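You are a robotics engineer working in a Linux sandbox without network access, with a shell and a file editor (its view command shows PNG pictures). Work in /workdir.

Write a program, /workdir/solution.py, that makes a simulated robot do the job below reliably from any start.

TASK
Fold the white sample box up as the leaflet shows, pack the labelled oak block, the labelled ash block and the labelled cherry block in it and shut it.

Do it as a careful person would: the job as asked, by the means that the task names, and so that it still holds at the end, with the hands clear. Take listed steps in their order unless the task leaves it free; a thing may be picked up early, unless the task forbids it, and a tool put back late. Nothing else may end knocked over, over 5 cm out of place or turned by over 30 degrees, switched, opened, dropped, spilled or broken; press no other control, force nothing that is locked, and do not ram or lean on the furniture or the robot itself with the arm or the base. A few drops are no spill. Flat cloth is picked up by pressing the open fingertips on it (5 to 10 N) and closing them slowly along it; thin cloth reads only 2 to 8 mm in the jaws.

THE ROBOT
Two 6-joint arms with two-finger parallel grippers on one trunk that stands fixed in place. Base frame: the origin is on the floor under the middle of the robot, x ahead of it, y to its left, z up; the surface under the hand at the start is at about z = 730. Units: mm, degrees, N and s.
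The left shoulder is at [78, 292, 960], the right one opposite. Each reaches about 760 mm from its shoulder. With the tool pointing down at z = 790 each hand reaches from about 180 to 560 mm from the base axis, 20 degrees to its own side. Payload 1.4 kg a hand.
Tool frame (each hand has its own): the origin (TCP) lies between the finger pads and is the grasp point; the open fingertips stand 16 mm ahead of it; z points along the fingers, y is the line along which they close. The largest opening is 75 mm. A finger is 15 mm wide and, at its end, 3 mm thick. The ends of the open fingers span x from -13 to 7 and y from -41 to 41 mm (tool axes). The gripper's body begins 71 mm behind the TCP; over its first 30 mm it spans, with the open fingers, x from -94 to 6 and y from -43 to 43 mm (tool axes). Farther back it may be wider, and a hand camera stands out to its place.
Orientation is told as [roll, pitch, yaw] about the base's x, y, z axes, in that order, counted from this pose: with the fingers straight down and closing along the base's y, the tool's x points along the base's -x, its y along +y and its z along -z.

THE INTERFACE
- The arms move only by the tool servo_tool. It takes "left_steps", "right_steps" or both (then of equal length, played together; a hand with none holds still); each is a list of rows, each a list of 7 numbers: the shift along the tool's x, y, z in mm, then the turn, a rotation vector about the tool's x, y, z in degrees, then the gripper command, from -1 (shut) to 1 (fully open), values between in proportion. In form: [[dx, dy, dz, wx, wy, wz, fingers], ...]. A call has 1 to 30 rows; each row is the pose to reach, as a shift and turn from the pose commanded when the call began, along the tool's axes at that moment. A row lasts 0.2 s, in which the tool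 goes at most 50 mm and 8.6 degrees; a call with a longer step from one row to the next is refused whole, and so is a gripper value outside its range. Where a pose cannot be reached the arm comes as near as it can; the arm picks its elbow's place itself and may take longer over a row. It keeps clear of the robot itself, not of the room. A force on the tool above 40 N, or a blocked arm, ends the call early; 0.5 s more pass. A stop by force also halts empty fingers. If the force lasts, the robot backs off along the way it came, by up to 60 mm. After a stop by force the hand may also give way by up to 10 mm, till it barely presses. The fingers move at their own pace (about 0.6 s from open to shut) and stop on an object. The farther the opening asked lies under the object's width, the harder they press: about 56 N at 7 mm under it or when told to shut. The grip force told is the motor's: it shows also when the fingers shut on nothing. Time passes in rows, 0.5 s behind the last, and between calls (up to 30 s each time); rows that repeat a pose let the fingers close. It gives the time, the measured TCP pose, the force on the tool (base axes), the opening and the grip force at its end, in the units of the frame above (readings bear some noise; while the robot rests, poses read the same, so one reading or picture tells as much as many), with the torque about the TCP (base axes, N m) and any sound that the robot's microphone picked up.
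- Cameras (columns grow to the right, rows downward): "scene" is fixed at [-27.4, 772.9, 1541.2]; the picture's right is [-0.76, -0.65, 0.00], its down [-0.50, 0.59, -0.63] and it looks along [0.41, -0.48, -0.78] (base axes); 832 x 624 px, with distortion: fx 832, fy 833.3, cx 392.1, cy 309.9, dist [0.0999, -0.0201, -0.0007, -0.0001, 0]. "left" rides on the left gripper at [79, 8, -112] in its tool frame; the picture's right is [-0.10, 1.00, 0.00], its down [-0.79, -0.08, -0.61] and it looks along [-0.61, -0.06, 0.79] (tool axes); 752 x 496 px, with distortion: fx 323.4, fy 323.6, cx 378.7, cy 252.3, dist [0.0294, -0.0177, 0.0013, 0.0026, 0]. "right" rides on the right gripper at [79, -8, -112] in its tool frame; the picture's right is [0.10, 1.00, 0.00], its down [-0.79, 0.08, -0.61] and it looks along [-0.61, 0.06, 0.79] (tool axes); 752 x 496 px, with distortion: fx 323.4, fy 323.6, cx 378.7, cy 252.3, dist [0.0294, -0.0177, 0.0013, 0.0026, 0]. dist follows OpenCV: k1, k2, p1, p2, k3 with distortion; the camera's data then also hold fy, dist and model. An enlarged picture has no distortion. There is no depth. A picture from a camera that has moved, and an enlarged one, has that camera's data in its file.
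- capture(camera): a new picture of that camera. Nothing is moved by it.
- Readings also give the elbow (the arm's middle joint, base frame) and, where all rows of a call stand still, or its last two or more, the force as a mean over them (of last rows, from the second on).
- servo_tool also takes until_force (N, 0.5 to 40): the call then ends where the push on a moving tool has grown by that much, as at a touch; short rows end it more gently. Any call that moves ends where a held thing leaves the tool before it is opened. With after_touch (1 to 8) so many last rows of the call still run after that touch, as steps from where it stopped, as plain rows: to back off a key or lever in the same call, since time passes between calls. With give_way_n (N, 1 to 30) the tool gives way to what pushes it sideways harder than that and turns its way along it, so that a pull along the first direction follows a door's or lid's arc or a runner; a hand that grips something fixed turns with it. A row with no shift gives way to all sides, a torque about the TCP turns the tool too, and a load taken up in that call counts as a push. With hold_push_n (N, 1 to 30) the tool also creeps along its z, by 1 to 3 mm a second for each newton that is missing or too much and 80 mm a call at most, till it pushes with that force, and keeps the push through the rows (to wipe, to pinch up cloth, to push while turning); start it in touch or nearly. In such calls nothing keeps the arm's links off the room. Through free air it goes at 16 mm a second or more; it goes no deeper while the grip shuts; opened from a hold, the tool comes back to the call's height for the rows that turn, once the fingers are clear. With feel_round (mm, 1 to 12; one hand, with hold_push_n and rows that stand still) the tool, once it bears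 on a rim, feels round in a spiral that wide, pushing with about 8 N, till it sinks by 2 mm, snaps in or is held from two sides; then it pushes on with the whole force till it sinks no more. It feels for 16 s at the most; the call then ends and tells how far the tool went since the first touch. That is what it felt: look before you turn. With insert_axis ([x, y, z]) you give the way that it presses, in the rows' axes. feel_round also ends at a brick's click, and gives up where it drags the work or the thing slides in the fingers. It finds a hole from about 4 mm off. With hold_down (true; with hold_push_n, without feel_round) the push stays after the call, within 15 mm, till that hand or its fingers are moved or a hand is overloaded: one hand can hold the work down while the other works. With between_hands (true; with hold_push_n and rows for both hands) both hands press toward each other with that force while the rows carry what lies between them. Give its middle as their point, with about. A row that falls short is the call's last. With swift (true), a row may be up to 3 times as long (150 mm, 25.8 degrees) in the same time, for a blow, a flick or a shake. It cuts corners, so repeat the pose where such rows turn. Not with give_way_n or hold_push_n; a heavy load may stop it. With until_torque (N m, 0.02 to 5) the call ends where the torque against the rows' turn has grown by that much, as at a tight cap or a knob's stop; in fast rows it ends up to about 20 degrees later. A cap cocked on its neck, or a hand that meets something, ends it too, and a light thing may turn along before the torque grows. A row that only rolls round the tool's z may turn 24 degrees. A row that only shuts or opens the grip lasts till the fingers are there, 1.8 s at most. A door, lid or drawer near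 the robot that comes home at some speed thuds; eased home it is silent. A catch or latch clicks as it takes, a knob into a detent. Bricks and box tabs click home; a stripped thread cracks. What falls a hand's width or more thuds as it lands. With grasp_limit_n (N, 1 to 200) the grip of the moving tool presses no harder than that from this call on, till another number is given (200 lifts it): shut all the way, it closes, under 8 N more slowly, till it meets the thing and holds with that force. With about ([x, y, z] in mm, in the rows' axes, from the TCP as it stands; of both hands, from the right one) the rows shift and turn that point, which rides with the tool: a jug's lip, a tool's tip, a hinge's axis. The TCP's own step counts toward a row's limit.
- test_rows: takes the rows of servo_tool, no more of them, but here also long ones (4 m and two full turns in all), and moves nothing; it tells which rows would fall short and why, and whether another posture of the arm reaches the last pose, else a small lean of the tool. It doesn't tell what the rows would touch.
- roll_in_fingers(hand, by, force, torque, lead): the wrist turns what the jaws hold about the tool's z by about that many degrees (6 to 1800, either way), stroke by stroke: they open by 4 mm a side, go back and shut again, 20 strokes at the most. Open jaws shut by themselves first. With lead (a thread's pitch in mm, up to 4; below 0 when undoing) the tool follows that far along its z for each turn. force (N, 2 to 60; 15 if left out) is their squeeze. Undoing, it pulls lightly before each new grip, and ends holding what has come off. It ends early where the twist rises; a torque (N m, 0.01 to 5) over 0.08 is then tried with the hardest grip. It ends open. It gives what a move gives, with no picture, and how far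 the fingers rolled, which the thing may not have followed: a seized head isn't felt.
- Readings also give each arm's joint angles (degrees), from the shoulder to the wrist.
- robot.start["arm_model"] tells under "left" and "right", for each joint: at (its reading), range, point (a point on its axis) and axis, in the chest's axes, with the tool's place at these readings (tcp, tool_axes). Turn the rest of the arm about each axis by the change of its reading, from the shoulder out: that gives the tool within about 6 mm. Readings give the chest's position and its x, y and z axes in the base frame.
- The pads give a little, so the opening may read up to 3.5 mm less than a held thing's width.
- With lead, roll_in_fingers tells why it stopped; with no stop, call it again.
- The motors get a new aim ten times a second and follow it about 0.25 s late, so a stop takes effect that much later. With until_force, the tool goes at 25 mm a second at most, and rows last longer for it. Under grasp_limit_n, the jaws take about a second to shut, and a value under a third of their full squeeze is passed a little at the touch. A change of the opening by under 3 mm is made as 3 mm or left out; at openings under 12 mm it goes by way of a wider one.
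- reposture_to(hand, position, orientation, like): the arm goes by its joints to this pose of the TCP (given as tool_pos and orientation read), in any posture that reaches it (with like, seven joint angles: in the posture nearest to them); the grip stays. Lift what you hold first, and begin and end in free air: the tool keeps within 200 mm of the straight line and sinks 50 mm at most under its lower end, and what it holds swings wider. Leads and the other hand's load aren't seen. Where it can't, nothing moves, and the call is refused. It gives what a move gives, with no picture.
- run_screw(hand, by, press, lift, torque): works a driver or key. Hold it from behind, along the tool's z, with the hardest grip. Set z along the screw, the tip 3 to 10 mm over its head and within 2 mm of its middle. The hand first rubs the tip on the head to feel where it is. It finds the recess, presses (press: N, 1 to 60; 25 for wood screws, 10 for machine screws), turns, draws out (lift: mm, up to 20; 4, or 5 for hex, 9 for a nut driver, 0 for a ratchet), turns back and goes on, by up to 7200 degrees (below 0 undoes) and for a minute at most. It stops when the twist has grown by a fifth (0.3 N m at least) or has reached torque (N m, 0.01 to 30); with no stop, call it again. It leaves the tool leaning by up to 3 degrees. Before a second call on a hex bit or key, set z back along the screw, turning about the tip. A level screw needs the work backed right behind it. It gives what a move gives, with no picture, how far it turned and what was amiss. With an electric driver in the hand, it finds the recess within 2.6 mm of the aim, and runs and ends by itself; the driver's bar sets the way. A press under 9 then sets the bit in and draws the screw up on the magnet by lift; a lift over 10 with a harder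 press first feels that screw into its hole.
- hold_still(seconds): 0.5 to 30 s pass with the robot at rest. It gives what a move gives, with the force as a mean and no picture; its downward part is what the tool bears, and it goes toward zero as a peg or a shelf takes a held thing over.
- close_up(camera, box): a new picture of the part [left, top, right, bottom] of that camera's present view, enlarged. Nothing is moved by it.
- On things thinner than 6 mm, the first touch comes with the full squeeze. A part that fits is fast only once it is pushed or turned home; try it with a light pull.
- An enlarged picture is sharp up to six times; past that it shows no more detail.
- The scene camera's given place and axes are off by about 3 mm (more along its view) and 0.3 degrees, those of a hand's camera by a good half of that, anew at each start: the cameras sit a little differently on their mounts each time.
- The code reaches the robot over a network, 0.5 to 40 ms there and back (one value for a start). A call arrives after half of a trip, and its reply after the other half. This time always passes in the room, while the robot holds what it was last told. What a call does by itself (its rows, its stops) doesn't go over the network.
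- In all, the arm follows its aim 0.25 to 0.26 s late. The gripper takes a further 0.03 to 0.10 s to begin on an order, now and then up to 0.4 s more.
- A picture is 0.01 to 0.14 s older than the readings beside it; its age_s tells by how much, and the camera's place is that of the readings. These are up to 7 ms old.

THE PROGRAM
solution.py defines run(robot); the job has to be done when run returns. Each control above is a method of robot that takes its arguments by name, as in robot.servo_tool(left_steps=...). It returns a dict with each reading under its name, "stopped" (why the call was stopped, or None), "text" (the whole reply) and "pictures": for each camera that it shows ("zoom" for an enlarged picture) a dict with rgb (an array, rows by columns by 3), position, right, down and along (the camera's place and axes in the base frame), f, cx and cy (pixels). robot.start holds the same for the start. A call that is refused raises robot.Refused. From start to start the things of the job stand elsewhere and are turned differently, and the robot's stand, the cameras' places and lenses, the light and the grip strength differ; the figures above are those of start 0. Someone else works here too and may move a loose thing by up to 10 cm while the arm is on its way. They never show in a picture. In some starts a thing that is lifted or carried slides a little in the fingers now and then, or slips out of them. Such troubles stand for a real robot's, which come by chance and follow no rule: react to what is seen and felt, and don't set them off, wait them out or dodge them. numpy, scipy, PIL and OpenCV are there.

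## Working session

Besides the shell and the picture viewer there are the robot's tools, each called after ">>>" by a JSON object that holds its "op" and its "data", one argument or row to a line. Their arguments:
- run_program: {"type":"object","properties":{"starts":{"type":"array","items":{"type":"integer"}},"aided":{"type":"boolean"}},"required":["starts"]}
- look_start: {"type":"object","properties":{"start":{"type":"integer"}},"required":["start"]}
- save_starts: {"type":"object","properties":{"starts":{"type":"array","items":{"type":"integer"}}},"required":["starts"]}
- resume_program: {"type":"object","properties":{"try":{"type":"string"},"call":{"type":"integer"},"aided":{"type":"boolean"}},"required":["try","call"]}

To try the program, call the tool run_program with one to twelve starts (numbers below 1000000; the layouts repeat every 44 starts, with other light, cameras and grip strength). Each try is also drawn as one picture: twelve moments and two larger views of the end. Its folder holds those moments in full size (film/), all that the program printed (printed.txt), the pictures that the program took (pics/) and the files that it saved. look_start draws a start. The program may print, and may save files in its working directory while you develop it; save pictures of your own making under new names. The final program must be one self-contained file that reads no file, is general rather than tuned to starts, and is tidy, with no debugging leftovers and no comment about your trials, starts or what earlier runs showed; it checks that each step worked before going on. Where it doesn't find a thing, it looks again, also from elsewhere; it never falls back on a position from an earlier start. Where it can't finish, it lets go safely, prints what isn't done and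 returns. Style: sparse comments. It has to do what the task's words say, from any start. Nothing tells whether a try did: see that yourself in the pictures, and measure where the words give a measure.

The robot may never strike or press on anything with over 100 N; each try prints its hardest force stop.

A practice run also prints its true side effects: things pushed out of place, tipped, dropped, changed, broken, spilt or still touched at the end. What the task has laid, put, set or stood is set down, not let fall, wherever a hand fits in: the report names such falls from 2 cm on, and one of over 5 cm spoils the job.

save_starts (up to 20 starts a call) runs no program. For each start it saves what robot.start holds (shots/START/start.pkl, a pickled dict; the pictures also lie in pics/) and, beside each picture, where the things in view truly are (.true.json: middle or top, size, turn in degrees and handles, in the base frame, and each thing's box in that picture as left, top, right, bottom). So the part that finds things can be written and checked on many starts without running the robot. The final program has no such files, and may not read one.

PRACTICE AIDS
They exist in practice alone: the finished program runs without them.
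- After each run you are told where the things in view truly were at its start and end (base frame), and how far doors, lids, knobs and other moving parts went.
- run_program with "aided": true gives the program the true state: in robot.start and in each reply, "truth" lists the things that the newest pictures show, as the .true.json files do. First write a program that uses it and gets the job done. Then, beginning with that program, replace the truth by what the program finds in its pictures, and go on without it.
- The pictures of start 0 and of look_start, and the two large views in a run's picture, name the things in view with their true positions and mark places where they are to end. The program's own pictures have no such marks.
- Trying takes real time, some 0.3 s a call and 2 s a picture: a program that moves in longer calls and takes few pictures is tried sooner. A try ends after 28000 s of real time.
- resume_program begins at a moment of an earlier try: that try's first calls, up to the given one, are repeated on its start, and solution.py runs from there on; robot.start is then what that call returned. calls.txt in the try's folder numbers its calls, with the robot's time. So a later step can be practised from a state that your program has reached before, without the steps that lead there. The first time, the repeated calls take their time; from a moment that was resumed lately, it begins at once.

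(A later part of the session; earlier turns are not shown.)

```bash
cd /workdir && ls -la . src exp tools runs | head -120
```

```text
.:
total 104
drwxr-xr-x 12 agent agent  4096 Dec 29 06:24 .
drwxr-xr-x 22 root  root   4096 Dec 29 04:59 ..
drwxr-xr-x  2 agent agent  4096 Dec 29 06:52 __pycache__
drwxr-xr-x  2 agent agent  4096 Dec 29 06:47 exp
drwxr-xr-x  3 agent agent  4096 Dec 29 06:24 old
drwxr-xr-x  2 agent agent  4096 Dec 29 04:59 pics
drwxr-xr-x 24 agent agent  4096 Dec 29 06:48 runs
drwxr-xr-x 46 agent agent  4096 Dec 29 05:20 shots
-rw-r--r--  1 agent agent 45965 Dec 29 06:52 solution.py
drwxr-xr-x  2 agent agent  4096 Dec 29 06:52 src
drwxr-xr-x  3 agent agent  4096 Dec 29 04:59 start0
drwxr-xr-x  2 agent agent  4096 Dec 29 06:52 tools
drwxr-xr-x  2 agent agent  4096 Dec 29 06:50 view

exp:
total 60
drwxr-xr-x  2 agent agent 4096 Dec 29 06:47 .
drwxr-xr-x 12 agent agent 4096 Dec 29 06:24 ..
-rw-r--r--  1 agent agent 1253 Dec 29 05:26 e1.py
-rw-r--r--  1 agent agent 1274 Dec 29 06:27 e10.py
-rw-r--r--  1 agent agent  748 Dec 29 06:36 e11.py
-rw-r--r--  1 agent agent  207 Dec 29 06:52 e12.py
-rw-r--r--  1 agent agent 1114 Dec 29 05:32 e2.py
-rw-r--r--  1 agent agent 1152 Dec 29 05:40 e3.py
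-rw-r--r--  1 agent agent 2799 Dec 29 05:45 e4.py
-rw-r--r--  1 agent agent 1527 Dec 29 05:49 e5.py
-rw-r--r--  1 agent agent  848 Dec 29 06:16 e6.py
-rw-r--r--  1 agent agent 1095 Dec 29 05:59 e7.py
-rw-r--r--  1 agent agent 1504 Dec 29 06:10 e8.py
-rw-r--r--  1 agent agent 1925 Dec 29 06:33 e9.py
-rw-r--r--  1 agent agent 2079 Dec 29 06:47 lib.py

runs:
total 96
drwxr-xr-x 24 agent agent 4096 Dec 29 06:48 .
drwxr-xr-x 12 agent agent 4096 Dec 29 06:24 ..
drwxr-xr-x  4 agent agent 4096 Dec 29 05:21 004_start0
drwxr-xr-x  4 agent agent 4096 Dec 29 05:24 005_start0
drwxr-xr-x  4 agent agent 4096 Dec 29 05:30 006_start0
drwxr-xr-x  4 agent agent 4096 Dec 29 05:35 007_start0
drwxr-xr-x  4 agent agent 4096 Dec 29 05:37 008_start0
drwxr-xr-x  4 agent agent 4096 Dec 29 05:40 009_start0
drwxr-xr-x  4 agent agent 4096 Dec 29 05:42 010_start0
drwxr-xr-x  4 agent agent 4096 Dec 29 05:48 011_start0
drwxr-xr-x  4 agent agent 4096 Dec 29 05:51 012_start0
drwxr-xr-x  4 agent agent 4096 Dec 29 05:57 013_start0
drwxr-xr-x  4 agent agent 4096 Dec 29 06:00 014_start0
drwxr-xr-x  4 agent agent 4096 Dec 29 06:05 015_start0
drwxr-xr-x  4 agent agent 4096 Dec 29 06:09 016_start0
drwxr-xr-x  4 agent agent 4096 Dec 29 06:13 017_start0
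drwxr-xr-x  4 agent agent 4096 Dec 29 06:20 018_start0
drwxr-xr-x  4 agent agent 4096 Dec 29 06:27 019_start0
drwxr-xr-x  4 agent agent 4096 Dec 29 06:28 020_start0
drwxr-xr-x  4 agent agent 4096 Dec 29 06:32 021_start0
drwxr-xr-x  4 agent agent 4096 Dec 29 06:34 022_start0
drwxr-xr-x  4 agent agent 4096 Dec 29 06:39 023_start0
drwxr-xr-x  4 agent agent 4096 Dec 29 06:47 024_start0
drwxr-xr-x  4 agent agent 4096 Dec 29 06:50 025_start0

src:
total 84
drwxr-xr-x  2 agent agent  4096 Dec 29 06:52 .
drwxr-xr-x 12 agent agent  4096 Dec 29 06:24 ..
-rw-r--r--  1 agent agent 12540 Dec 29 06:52 core.py
-rw-r--r--  1 agent agent  4874 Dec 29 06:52 dbg.py
-rw-r--r--  1 agent agent  5037 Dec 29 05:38 dev0.py
-rw-r--r--  1 agent agent  2287 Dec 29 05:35 dev1.py
-rw-r--r--  1 agent agent  9616 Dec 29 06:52 fold.py
-rw-r--r--  1 agent agent  4663 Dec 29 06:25 model.py
-rw-r--r--  1 agent agent  8276 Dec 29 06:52 place.py
-rw-r--r--  1 agent agent  5789 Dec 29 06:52 plan.py

tools:
total 68
drwxr-xr-x  2 agent agent 4096 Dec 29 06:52 .
drwxr-xr-x 12 agent agent 4096 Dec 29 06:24 ..
-rw-r--r--  1 agent agent 3194 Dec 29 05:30 cal1.py
-rw-r--r--  1 agent agent 2802 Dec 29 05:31 cal2.py
-rw-r--r--  1 agent agent 1812 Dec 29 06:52 fake.py
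-rw-r--r--  1 agent agent 1377 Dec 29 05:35 id1.py
-rw-r--r--  1 agent agent  621 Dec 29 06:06 jl.py
-rwxr-xr-x  1 agent agent  246 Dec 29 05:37 last.sh
-rw-r--r--  1 agent agent  286 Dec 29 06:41 maps.py
-rwxr-xr-x  1 agent agent  143 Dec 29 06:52 mk.sh
-rw-r--r--  1 agent agent  597 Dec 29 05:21 mont.py
-rwxr-xr-x  1 agent agent  190 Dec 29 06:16 pr.sh
-rw-r--r--  1 agent agent 1128 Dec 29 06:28 probe.py
-rw-r--r--  1 agent agent 2022 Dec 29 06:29 probe2.py
-rw-r--r--  1 agent agent 1220 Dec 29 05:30 rect.py
-rw-r--r--  1 agent agent  634 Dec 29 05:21 summ.py
-rw-r--r--  1 agent agent  766 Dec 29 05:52 top.py
```

```bash
cd /workdir && cat src/core.py
```

```text
"""Folds the sample box, packs the three blocks in it and shuts it."""
from collections import namedtuple

import cv2
import numpy as np
from scipy.ndimage import map_coordinates
from scipy.optimize import least_squares
from scipy.spatial.distance import cdist

TABLE = 730.0
UP = np.array([0.0, 0.0, 1.0])
NONE = np.zeros(3)


class Trouble(Exception):
    """A step that could not be done."""


class NoWay(Trouble):
    """No clear way was found."""


# ---------------------------------------------------------------- geometry

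def vec(*values):
    return np.array(values, float)


def unit(v):
    return np.asarray(v, float) / np.linalg.norm(v)


def rv(degrees):
    return cv2.Rodrigues(np.radians(np.asarray(degrees, float)))[0]


def turn_of(R):
    w = vec(R[2, 1] - R[1, 2], R[0, 2] - R[2, 0], R[1, 0] - R[0, 1]) / 2
    sine, cosine = np.linalg.norm(w), (np.trace(R) - 1) / 2
    if cosine < -0.99:
        return np.degrees(cv2.Rodrigues(np.ascontiguousarray(R))[0].ravel())
    return np.degrees(w * (np.arctan2(sine, cosine) / sine if sine > 1e-9 else 1.0))


def T(R=np.eye(3), p=NONE):
    M = np.eye(4)
    M[:3, :3] = R
    M[:3, 3] = p
    return M


def inv(M):
    return T(M[:3, :3].T, -M[:3, :3].T @ M[:3, 3])


def apply(M, points):
    return np.asarray(points, float) @ M[:3, :3].T + M[:3, 3]


def about(point, degrees):
    R = rv(degrees)
    return T(R, point - R @ point)


def squared(R):
    U, _, V = np.linalg.svd(R)
    return U @ V


def blend(A, B, share):
    R = A[:3, :3] @ rv(turn_of(A[:3, :3].T @ B[:3, :3]) * share)
    return T(R, A[:3, 3] + (B[:3, 3] - A[:3, 3]) * share)


def gap(A, B):
    return np.linalg.norm(B[:3, 3] - A[:3, 3]), np.linalg.norm(turn_of(A[:3, :3].T @ B[:3, :3]))


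def flat_pose(x, y, yaw, z=TABLE):
    return T(rv([0, 0, yaw]), [x, y, z])


def yaw_of(M):
    return np.degrees(np.arctan2(M[1, 0], M[0, 0]))


def wrap(angle, period=360.0):
    return (angle + period / 2) % period - period / 2


def cos(degrees):
    return np.cos(np.radians(degrees))


def sin(degrees):
    return np.sin(np.radians(degrees))


# ---------------------------------------------------------------- the arms

DOWN = np.diag([-1.0, 1.0, -1.0])
TIP = vec(1.5, 0, 16)
JOINTS = [0, 1, 3, 4, 5, 6]
STIFFNESS = np.radians([80, 80, 80, 10, 10, 10])  # N m per degree
FRICTION = vec(0.25, 1.0, 0.6, 0.5, 0.48, 0.42)  # degrees of lag

# A pose of the tool, the force it is to exert at the tool point `at`, and its opening.
Aim = namedtuple('Aim', 'pose force at opening', defaults=(NONE, TIP, None))


def stacked(aims):
    return Aim(*(np.array(column, float) for column in zip(*aims)))


def moved(frame, aim):
    return aim._replace(pose=frame @ aim.pose, force=aim.force @ frame[:3, :3].T)


def lifted(aim, height):
    return aim._replace(pose=T(p=UP * height) @ aim.pose, force=NONE)


def pressing(aim, press, sideways=NONE):
    """The links' give swallows a share of a push along the tool, which is added here."""
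    return aim._replace(force=sideways + press * (0.25 * abs(aim.pose[2, 2]) * aim.pose[:3, 2] - UP))


def placed(point, R, at=TIP):
    return T(R, np.asarray(point, float) - R @ at)


def leaning(heading, lean):
    """Fingers level with each other, pointing down and by `lean` toward the heading."""
    return rv([0, 0, heading]) @ rv([0, -lean, 0]) @ DOWN


def sole(lean):
    return vec(1.5 + 5.5 * np.clip(lean / 5, -1, 1), 0, 16)


class Kinematics:
    def __init__(self, model, chest):
        self.axes = np.array([unit(a) for a in np.array(model['axis'])[JOINTS]])
        self.points = p = np.array(model['point'])[JOINTS] + chest
        self.zero = np.array(model['at'])[JOINTS]
        self.limits = np.array(model['range'], float)[JOINTS]
        self.tool = T(squared(np.array(model['tool_axes']).T), np.array(model['tcp']) + chest)
        wrist = p[5] + self.axes[5] * ((p[4] - p[5]) @ self.axes[5])
        self.wrist = apply(inv(self.tool), wrist)
        self.lengths = np.linalg.norm([p[2] - p[1], p[3] - p[2], wrist - p[3]], axis=1)
        self.neck = np.linalg.norm((p[1] - p[0])[:2])
        shapes = self.shape(self.pose(self.zero + np.eye(7, 6, -1)))[0]
        self.signs = np.sign(np.diag(shapes[1:] - shapes[0]))
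        self.origin = self.zero - self.signs * shapes[0]

    def chain(self, q):
        """The tool's pose, and each joint's axis and a point on it; q may hold many postures."""
        M, axes, points = np.broadcast_to(np.eye(4), q.shape[:-1] + (4, 4)), [], []
        for axis, point, angle in zip(self.axes, self.points, (q - self.zero).T):
            axes.append(M[..., :3, :3] @ axis)
            points.append(M[..., :3, :3] @ point + M[..., :3, 3])
            K = np.zeros((4, 4))
            K[:3] = np.c_[np.cross(np.eye(3), axis), np.cross(point, axis)]
            M = M @ (np.eye(4) + np.multiply.outer(sin(angle), K) + np.multiply.outer(1 - cos(angle), K @ K))
        return M @ self.tool, np.stack(axes, -2), np.stack(points, -2)

    def pose(self, q):
        return self.chain(q)[0]

    def torques(self, q, force, at):
        M, axes, points = self.chain(q)
        point = (M[..., :3, :3] @ at[..., None])[..., 0] + M[..., :3, 3]
        return (np.cross(axes, point[..., None, :] - points) * force[..., None, :]).sum(-1) / 1000

    def shape(self, poses):
        """For many poses at once: the links' angles, the reach left, and shoulder, elbow and wrist points."""
        upper, fore, hand = self.lengths
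        x, z = poses[:, :3, 0], poses[:, :3, 2]
        wrist = poses[:, :3, :3] @ self.wrist + poses[:, :3, 3]
        heading = np.arctan2(*(wrist - self.points[0])[:, 1::-1].T)
        out = np.c_[np.cos(heading), np.sin(heading), 0 * heading]

        def ray(rise):
            return out * np.cos(rise)[:, None] + UP * np.sin(rise)[:, None]
        shoulder = vec(*self.points[0][:2], self.points[1][2]) + self.neck * out
        pitch = np.arctan2((z * out).sum(1), -z[:, 2]) - np.pi / 2
        knuckle = wrist - hand * ray(pitch)
        d = knuckle - shoulder
        span = np.linalg.norm(d, axis=1)
        rise = np.arctan2(d[:, 2], (d * out).sum(1)) + np.arccos(
            np.clip((upper ** 2 + span ** 2 - fore ** 2) / (2 * upper * span), -1, 1))
        bend = np.arccos(np.clip((span ** 2 - upper ** 2 - fore ** 2) / (2 * upper * fore), -1, 1))
        across = ray(pitch + np.pi / 2)
        sway = np.arcsin(np.clip((z * np.cross(UP, out)).sum(1), -1, 1))
        roll = np.arctan2((np.cross(x, across) * z).sum(1), -(x * across).sum(1))
        angles = np.degrees(np.c_[heading, rise, bend, rise - bend - pitch, sway, roll])
        return angles, upper + fore - span, (shoulder, shoulder + upper * ray(rise), knuckle, wrist, across)

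    def inverse(self, poses):
        """Joint angles for each pose, and the degrees left to the nearest limit."""
        angles, reach, _ = self.shape(poses)
        q = self.origin + self.signs * angles
        slack = np.minimum(q - self.limits[:, 0], self.limits[:, 1] - q).min(1)
        return q, np.minimum(slack, reach / 2 - 1)


class Arm:
    """Plans in true coordinates and makes up for joint offsets, friction and softness."""

    def __init__(self, cell, hand):
        start = cell.robot.start
        self.cell, self.hand = cell, hand
        self.kin = Kinematics(start['arm_model'][hand], vec(0, 0, round(start['chest position'][2])))
        self.offset, self.bias, self.lag = np.zeros(6), vec(0, 0, -0.3, 0, 0, 0), FRICTION.copy()
        self.opening, self.adrift = self.read('opening'), False
        self.rest = vec(-15, -5, 95, 70, 90, 0)
        self.restart()

    def read(self, name):
        return self.cell.reply[f'{self.hand}_{name}']

    def joints(self):
        return np.array(self.read('joint angles'))[JOINTS]

    def read_pose(self):
        roll, pitch, yaw = self.read('orientation')
        return T(rv([0, 0, yaw]) @ rv([0, pitch, 0]) @ rv([roll, 0, 0]) @ DOWN, self.read('tool_pos'))

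    def restart(self):
        self.sent, self.q = self.read_pose(), self.joints()
        self.side, self.torque = np.zeros(6), np.zeros(6)

    def pose(self):
        return self.kin.pose(self.joints() + self.offset)

    def goal(self):
        return self.kin.pose(self.q + self.offset)

    def command(self, q, torque):
        self.side = np.clip(self.side + (q - self.q) / 0.05, -1, 1)
        self.q, self.torque = q, torque
        return self.kin.pose(q + self.bias + self.lag * self.side + torque / STIFFNESS), self.opening

    def move(self, *aims, step=30.0, turn=6.0, hold=0, ease=False, **options):
        """Goes through the aims in straight lines."""
        rows, before = [], (self.q, self.side, self.torque)
        aims = [aim if isinstance(aim, Aim) else Aim(aim) for aim in aims]
        for aim in aims:
            A, B, torque = self.goal() @ T(p=aim.at), aim.pose @ T(p=aim.at), self.torque
            change = np.abs(self.kin.torques(self.q, aim.force, aim.at) - torque).max()
            count = int(np.ceil(max(*np.divide(gap(A, B), (step, turn)), change / 1.0, 1.0) - 0.01))
            self.opening = self.opening if aim.opening is None else aim.opening
            shares = np.arange(1, count + 1) / count
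            if ease and aim is aims[-1]:
                shares = np.r_[shares[:-1], 1 - vec(0.45, 0.15, 0.03, 0) / count]
            for share in shares:
                (q,), (slack,) = self.kin.inverse((blend(A, B, share) @ T(p=-aim.at))[None])
                if slack < -4:
                    self.q, self.side, self.torque = before
                    raise Trouble('a pose is out of the %s arm\'s reach' % self.hand)
                q = q - self.offset
                rows.append(self.command(q, torque + share * (self.kin.torques(q, aim.force, aim.at) - torque)))
        self.send(rows + rows[-1:] * hold, **options)

    def swing(self, *stops, pace=7.0):
        rows = []
        for q in stops:
            start = self.q
            count = int(np.ceil(max(np.abs((q - start) / [0.8, 0.8, 1, 1, 1, 1.2]).max() / pace, 1)))
            rows += [self.command(start + (q - start) * (i + 1) / count, np.zeros(6)) for i in range(count)]
        self.send(rows)

    def grip(self, opening, hold=0, **options):
        self.opening = opening
        self.send([self.command(self.q, self.torque)] * (1 + hold), **options)

    def settle(self, within=1.5):
        """In free air, corrects what the readings say is left of the way."""
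        for _ in range(2):
            shift, turn = gap(self.pose() @ T(p=TIP), self.goal() @ T(p=TIP))
            if shift < within and turn < 0.4 * within:
                return
            error = np.clip(self.q - self.joints(), -1.2, 1.2)
            before = self.bias + self.lag * self.side
            self.side = np.where(np.abs(error) > 0.25, np.sign(error), self.side)
            self.bias = np.clip(self.bias + 0.5 * error, -1.2, 1.2)
            after = self.bias + self.lag * self.side
            self.send([(self.kin.pose(self.q + before + (after - before) * share), self.opening)
                       for share in (0.55, 0.8, 0.93, 1.0)])

    def send(self, rows, **options):
        steps, last = [], self.sent
        for pose, opening in rows:
            count = int(max(np.divide(gap(last, pose), (49.0, 8.4)))) + 1
            steps += [(blend(last, pose, (i + 1) / count), opening) for i in range(count)]
            last = pose
        for first in range(0, len(steps), 30):
            back, table = inv(self.sent), []
            for self.sent, opening in steps[first:first + 30]:
                D = back @ self.sent
                table.append([float(x) for x in (*D[:3, 3], *turn_of(D[:3, :3]), opening / 37.5 - 1)])
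            reply = self.cell.reply = self.cell.robot.servo_tool(**{self.hand + '_steps': table}, **options)
            if reply['stopped'] or any('out of reach' in key for key in reply):
                self.restart()
                self.adrift = True
                raise Trouble('the %s arm was stopped' % self.hand)

    def anchor(self):
        """In free air after a stop: commands a known pose, from which the rows count again."""
        R = self.sent[:3, :3] @ DOWN
        angles = np.degrees([np.arctan2(R[2, 1], R[2, 2]), -np.arcsin(R[2, 0]), np.arctan2(R[1, 0], R[0, 0])])
        self.cell.reply = self.cell.robot.reposture_to(hand=self.hand, position=self.sent[:3, 3].tolist(),
                                                       orientation=angles.tolist(), like=list(self.read('joint angles')))
        self.adrift = False
```

```bash
cd /workdir && cat src/model.py src/plan.py
```

```text
# ---------------------------------------------------------------- the blank
# Box axes: u across the box, v from its front toward the lid, w up from the table.

CARD = 3.0


def mirrored(points):
    return points + [(-u, v) for u, v in points[::-1]]


def make_panels():
    """name: (parent, point on the crease, crease axis, outline, outline edges that are creases)"""
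    panels = {
        'base': (None, None, None, mirrored([(96.5, -86.5), (96.5, 86.5)]), range(4)),
        'front': ('base', (0, -86.5), (-1, 0), mirrored([(97.5, -134.7), (97.5, -86.5)]), (1, 3)),
        'top': ('front', (0, -134.7), (-1, 0), mirrored([(93.2, -141.4), (93.2, -134.7)]), (1, 3)),
        'inner': ('top', (0, -141.4), (-1, 0),
                  mirrored([(35.0, -186.0), (37.0, -189.2), (68.2, -189.2), (70.2, -186.0), (90.3, -186.0),
                            (93.0, -141.4)]), (5,)),
        'back': ('base', (0, 86.5), (1, 0), mirrored([(96.2, 86.5), (96.2, 134.7)]), (1, 3)),
        'lid': ('back', (0, 134.7), (1, 0), mirrored([(92.2, 134.7), (92.2, 297.2)]), range(4)),
        'tuck': ('lid', (0, 297.2), (1, 0), mirrored([(86.7, 297.2), (75.3, 336.3)]), (3,)),
    }
    for tag, s in (('+', 1), ('-', -1)):
        def half(points):
            return [(s * u, v) for u, v in points]
        panels['side' + tag] = ('base', (s * 96.5, 0), (0, -s),
                                half([(96.5, -83.2), (143.5, -83.2), (143.5, 83.2), (96.5, 83.2)]), (0, 2, 3))
        panels['front ear' + tag] = ('side' + tag, (0, -83.2), (-1, 0),
                                     half([(99.6, -83.2), (99.6, -142.2), (131.8, -142.2), (141.8, -122.0),
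                                           (141.8, -83.2)]), (4,))
        panels['back ear' + tag] = ('side' + tag, (0, 83.2), (1, 0),
                                    half([(99.6, 83.2), (99.6, 138.3), (132.0, 138.3), (141.8, 118.3),
                                          (141.8, 83.2)]), (4,))
        panels['wing' + tag] = ('lid', (s * 92.2, 0), (0, -s),
                                half([(92.2, 140.7), (99.5, 142.0), (107.0, 147.3), (115.3, 156.5),
                                      (123.5, 169.3), (131.7, 185.3), (131.7, 274.5), (92.2, 290.2)]), (7,))
    return panels


PANELS = make_panels()
CREASES = [name for name in PANELS if name != 'base']
SLOTS = [[(s * 34.4, -77.2), (s * 70.8, -77.2), (s * 70.8, -81.7), (s * 34.4, -81.7)] for s in (1, -1)]


def panel_frames(angles):
    """For each panel, the motion that takes its place in the flat blank to its folded place."""
    frames = {'base': np.eye(4)}
    for name in CREASES:
        parent, point, axis = PANELS[name][:3]
        p = np.array([*point, CARD / 2])
        R = rv(np.array([*axis, 0.0]) * angles.get(name, 0.0))
        frames[name] = frames[parent] @ T(R, p - R @ p)
    return frames


def edge_samples(spacing=5.0):
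    """Points on the cut edges of the flat blank, their outward normals and their panels."""
    points, normals, owners = [], [], []
    outlines = [(name, p[3], p[4], 1) for name, p in PANELS.items()] + [('base', s, (1, 3), -1) for s in SLOTS]
    for name, outline, creases, sense in outlines:
        a = np.array(outline, float)
        b = np.roll(a, -1, 0)
        sense *= np.sign(np.sum(a[:, 0] * b[:, 1] - a[:, 1] * b[:, 0]))
        for i, (p, q) in enumerate(zip(a, b)):
            length = np.linalg.norm(q - p)
            if i in creases or length < 6:
                continue
            n = max(1, int(length / spacing))
            for t in (np.arange(n) + 1) / (n + 1):
                points.append(p + t * (q - p))
                normals.append(sense * np.array([q[1] - p[1], p[0] - q[0]]) / length)
                owners.append(name)
    return np.array(points), np.array(normals), np.array(owners)


EDGE_POINTS, EDGE_NORMALS, EDGE_OWNERS = edge_samples()


def face_samples(spacing=12.0):
    samples = {}
    for name, panel in PANELS.items():
        outline = np.array(panel[3], np.float32)
        low, high = outline.min(0), outline.max(0)
        u, v = (np.linspace(a, b, int((b - a) / spacing) + 2) for a, b in zip(low, high))
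        samples[name] = np.array([(x, y, CARD / 2) for x in u for y in v
                                  if cv2.pointPolygonTest(outline, (float(x), float(y)), True) > -2])
    return samples


FACE_POINTS = face_samples()


def card_points(angles, names=PANELS, above=8.0):
    """Points of the panels that stand up from the table, in box axes."""
    frames = panel_frames(angles)
    points = np.concatenate([apply(frames[name], FACE_POINTS[name]) for name in names])
    return np.r_[points[points[:, 2] > above], [(0, 0, -500)]]

# ---------------------------------------------------------------- keeping clear

# Balls in tool axes (x, y, z, radius); a finger's y counts outward from its pad.
FINGER = np.array([(1.5, 1, 10, 6), (-3, 3, -3, 9), (-3, 4, -20, 11), (-22, 4, -14, 9), (-5, 9, -42, 14),
                   (-42, 7, -36, 13), (-30, 12, -56, 15), (-66, 10, -52, 13), (-89, 14, -64, 15), (-44, 12, -74, 15)])
HOUSING = np.array([(x, y, -75, 22) for x in (-10, -44, -78) for y in (-24, 24)]
                   + [(-44, 0, z, 33) for z in (-112, -145, -175)]
                   + [(5, 0, -122, 13), (32, 0, -122, 12), (58, 0, -122, 12), (87, 0, -123, 19)])
HAND = np.r_[FINGER, FINGER * vec(1, -1, 1, 1), HOUSING][:, :3]
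SPREAD = np.outer(np.repeat([0.5, -0.5, 0], [len(FINGER), len(FINGER), len(HOUSING)]), [0, 1, 0])
RADII = np.r_[FINGER[:, 3], FINGER[:, 3], HOUSING[:, 3], 34, 36, 36, 44, 42, 42, 42, 42, 46, 42, 42]
TIPS = [0, 1, len(FINGER), len(FINGER) + 1]
PLATFORM = vec(-300, -430, 800), vec(165, 430, 860)


def balls(arm, poses, opening):
    """Centres of the balls that cover the arm, for each pose."""
    own = HAND + np.multiply.outer(opening, SPREAD)
    shoulder, elbow, knuckle, wrist, across = arm.kin.shape(poses)[2]
    links = ([wrist + 74 * across, (2 * wrist + knuckle) / 3 + 66 * across, (2 * wrist + knuckle) / 3 - 10 * across]
             + [knuckle + (elbow - knuckle) * k for k in np.linspace(0, 1, 6)]
             + [elbow + (shoulder - elbow) * k for k in (0.25, 0.5)])
    return np.concatenate([own @ poses[:, :3, :3].transpose(0, 2, 1) + poses[:, None, :3, 3], np.stack(links, 1)], 1)


def outside(points, low, high):
    d = np.maximum(low - points, points - high)
    return np.linalg.norm(np.maximum(d, 0), axis=-1) + np.minimum(d.max(-1), 0)


def apart(centres, points, radii=0.0):
    """For each set of balls, its distance from the points."""
    return ((cdist(centres.reshape(-1, 3), points) - radii).min(1).reshape(len(centres), -1) - RADII).min(1)


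def room(cell, arm, poses, opening):
    """For each pose, how far the arm is from its limits and from the fixed things."""
    centres = balls(arm, poses, opening)
    margins = [2 * arm.kin.inverse(poses)[1], (outside(centres, *PLATFORM) - RADII).min(1),
               np.delete(centres[..., 2] - RADII - TABLE, TIPS, 1).min(1) * 3]
    for frame, low, high in cell.obstacles.values():
        margins.append((outside(apply(inv(frame), centres), low, high) - RADII).min(1))
    return np.min(margins, 0)


def loaded(cell, arm, aims):
    """Room for the stacked aims and for the poses commanded to exert their forces, and how far those lead."""
    q = arm.kin.inverse(aims.pose)[0] - arm.offset
    led = arm.kin.pose(q + arm.kin.torques(q, aims.force, aims.at) / STIFFNESS)
    centres = balls(arm, led, aims.opening)
    margin = np.min([room(cell, arm, aims.pose, aims.opening), 4 * arm.kin.inverse(led)[1] + 4,
                     (outside(centres, *PLATFORM) - RADII).min(1)], 0)
    return margin, centres, np.linalg.norm(led[:, :3, 3] - aims.pose[:, :3, 3], axis=1)


def backed(pose, distance):
    return pose @ T(p=-UP * distance)


def raised(pose, height):
    return T(p=UP * max(0.0, TABLE + height - apply(pose, TIP)[2])) @ pose


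def way_room(cell, arm, stops):
    """The least room on a way that goes by the joints from stop to stop."""
    q = np.concatenate([np.linspace(a, b, int(np.abs(b - a).max() / 3) + 2)[1:] for a, b in zip(stops, stops[1:])])
    poses, other = arm.kin.pose(q + arm.offset), cell.other(arm)
    centres = balls(arm, poses, arm.opening)
    return min(room(cell, arm, poses, arm.opening).min(), apart(centres, cell.card()).min(),
               apart(centres, balls(other, other.pose()[None], other.opening)[0], RADII).min() - 8)


def travel(cell, arm, pose):
    """Through the air to the pose, by the shortest way that is clear."""
    def joints(M):
        (q,), (slack,) = arm.kin.inverse(M[None])
        return q - arm.offset if slack > -1 else None
    here, end = arm.goal(), joints(pose)
    if end is None:
        raise Trouble('a pose is out of reach')
    ways = [[arm.q, end]]
    for height in (90, 140, 200):
        for a, b in ((raised(here, height), raised(pose, height)),
                     (backed(here, height - 50), backed(pose, height - 50))):
            stops = [q for q in (joints(a), joints(b)) if q is not None]
            ways += [[arm.q, *stops, end]]
    plain, dice = ways[1:], np.random.default_rng(0)
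    for i in range(150):
        way = plain[i % len(plain)]
        middle = (way[1] + way[-2] + arm.rest * i / 75) / (2 + i / 75) + dice.normal(0, 8 + i / 8, 6)
        if np.all(np.abs(middle - arm.kin.limits.mean(1)) < np.ptp(arm.kin.limits, axis=1) / 2 - 4):
            ways.append([way[0], way[1], middle, way[-2], way[-1]])
    enough = min(16.0, way_room(cell, arm, [end, end]) - 2, way_room(cell, arm, [arm.q, arm.q]) - 2)
    margins = []
    for i, way in enumerate(ways):
        margins.append(way_room(cell, arm, way))
        if max(margins) >= enough - i / 25:
            break
    if max(margins) < min(enough - 5, 0):
        raise NoWay('there is no clear way for the %s arm' % arm.hand)
    arm.swing(*ways[int(np.argmax(margins))][1:])


def park(cell, arm):
    if np.abs(arm.q - arm.rest).max() > 3:
        travel(cell, arm, arm.kin.pose(arm.rest + arm.offset))


def bring(cell, arm, aim):
    """To the aim, with the other arm sent to rest if it is in the way."""
    arm.opening = aim.opening
    other = cell.other(arm)
    if apart(balls(arm, aim.pose[None], aim.opening), balls(other, other.pose()[None], other.opening)[0], RADII) < 20:
        park(cell, other)
    try:
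        travel(cell, arm, aim.pose)
    except NoWay:
        park(cell, other)
        travel(cell, arm, aim.pose)
```

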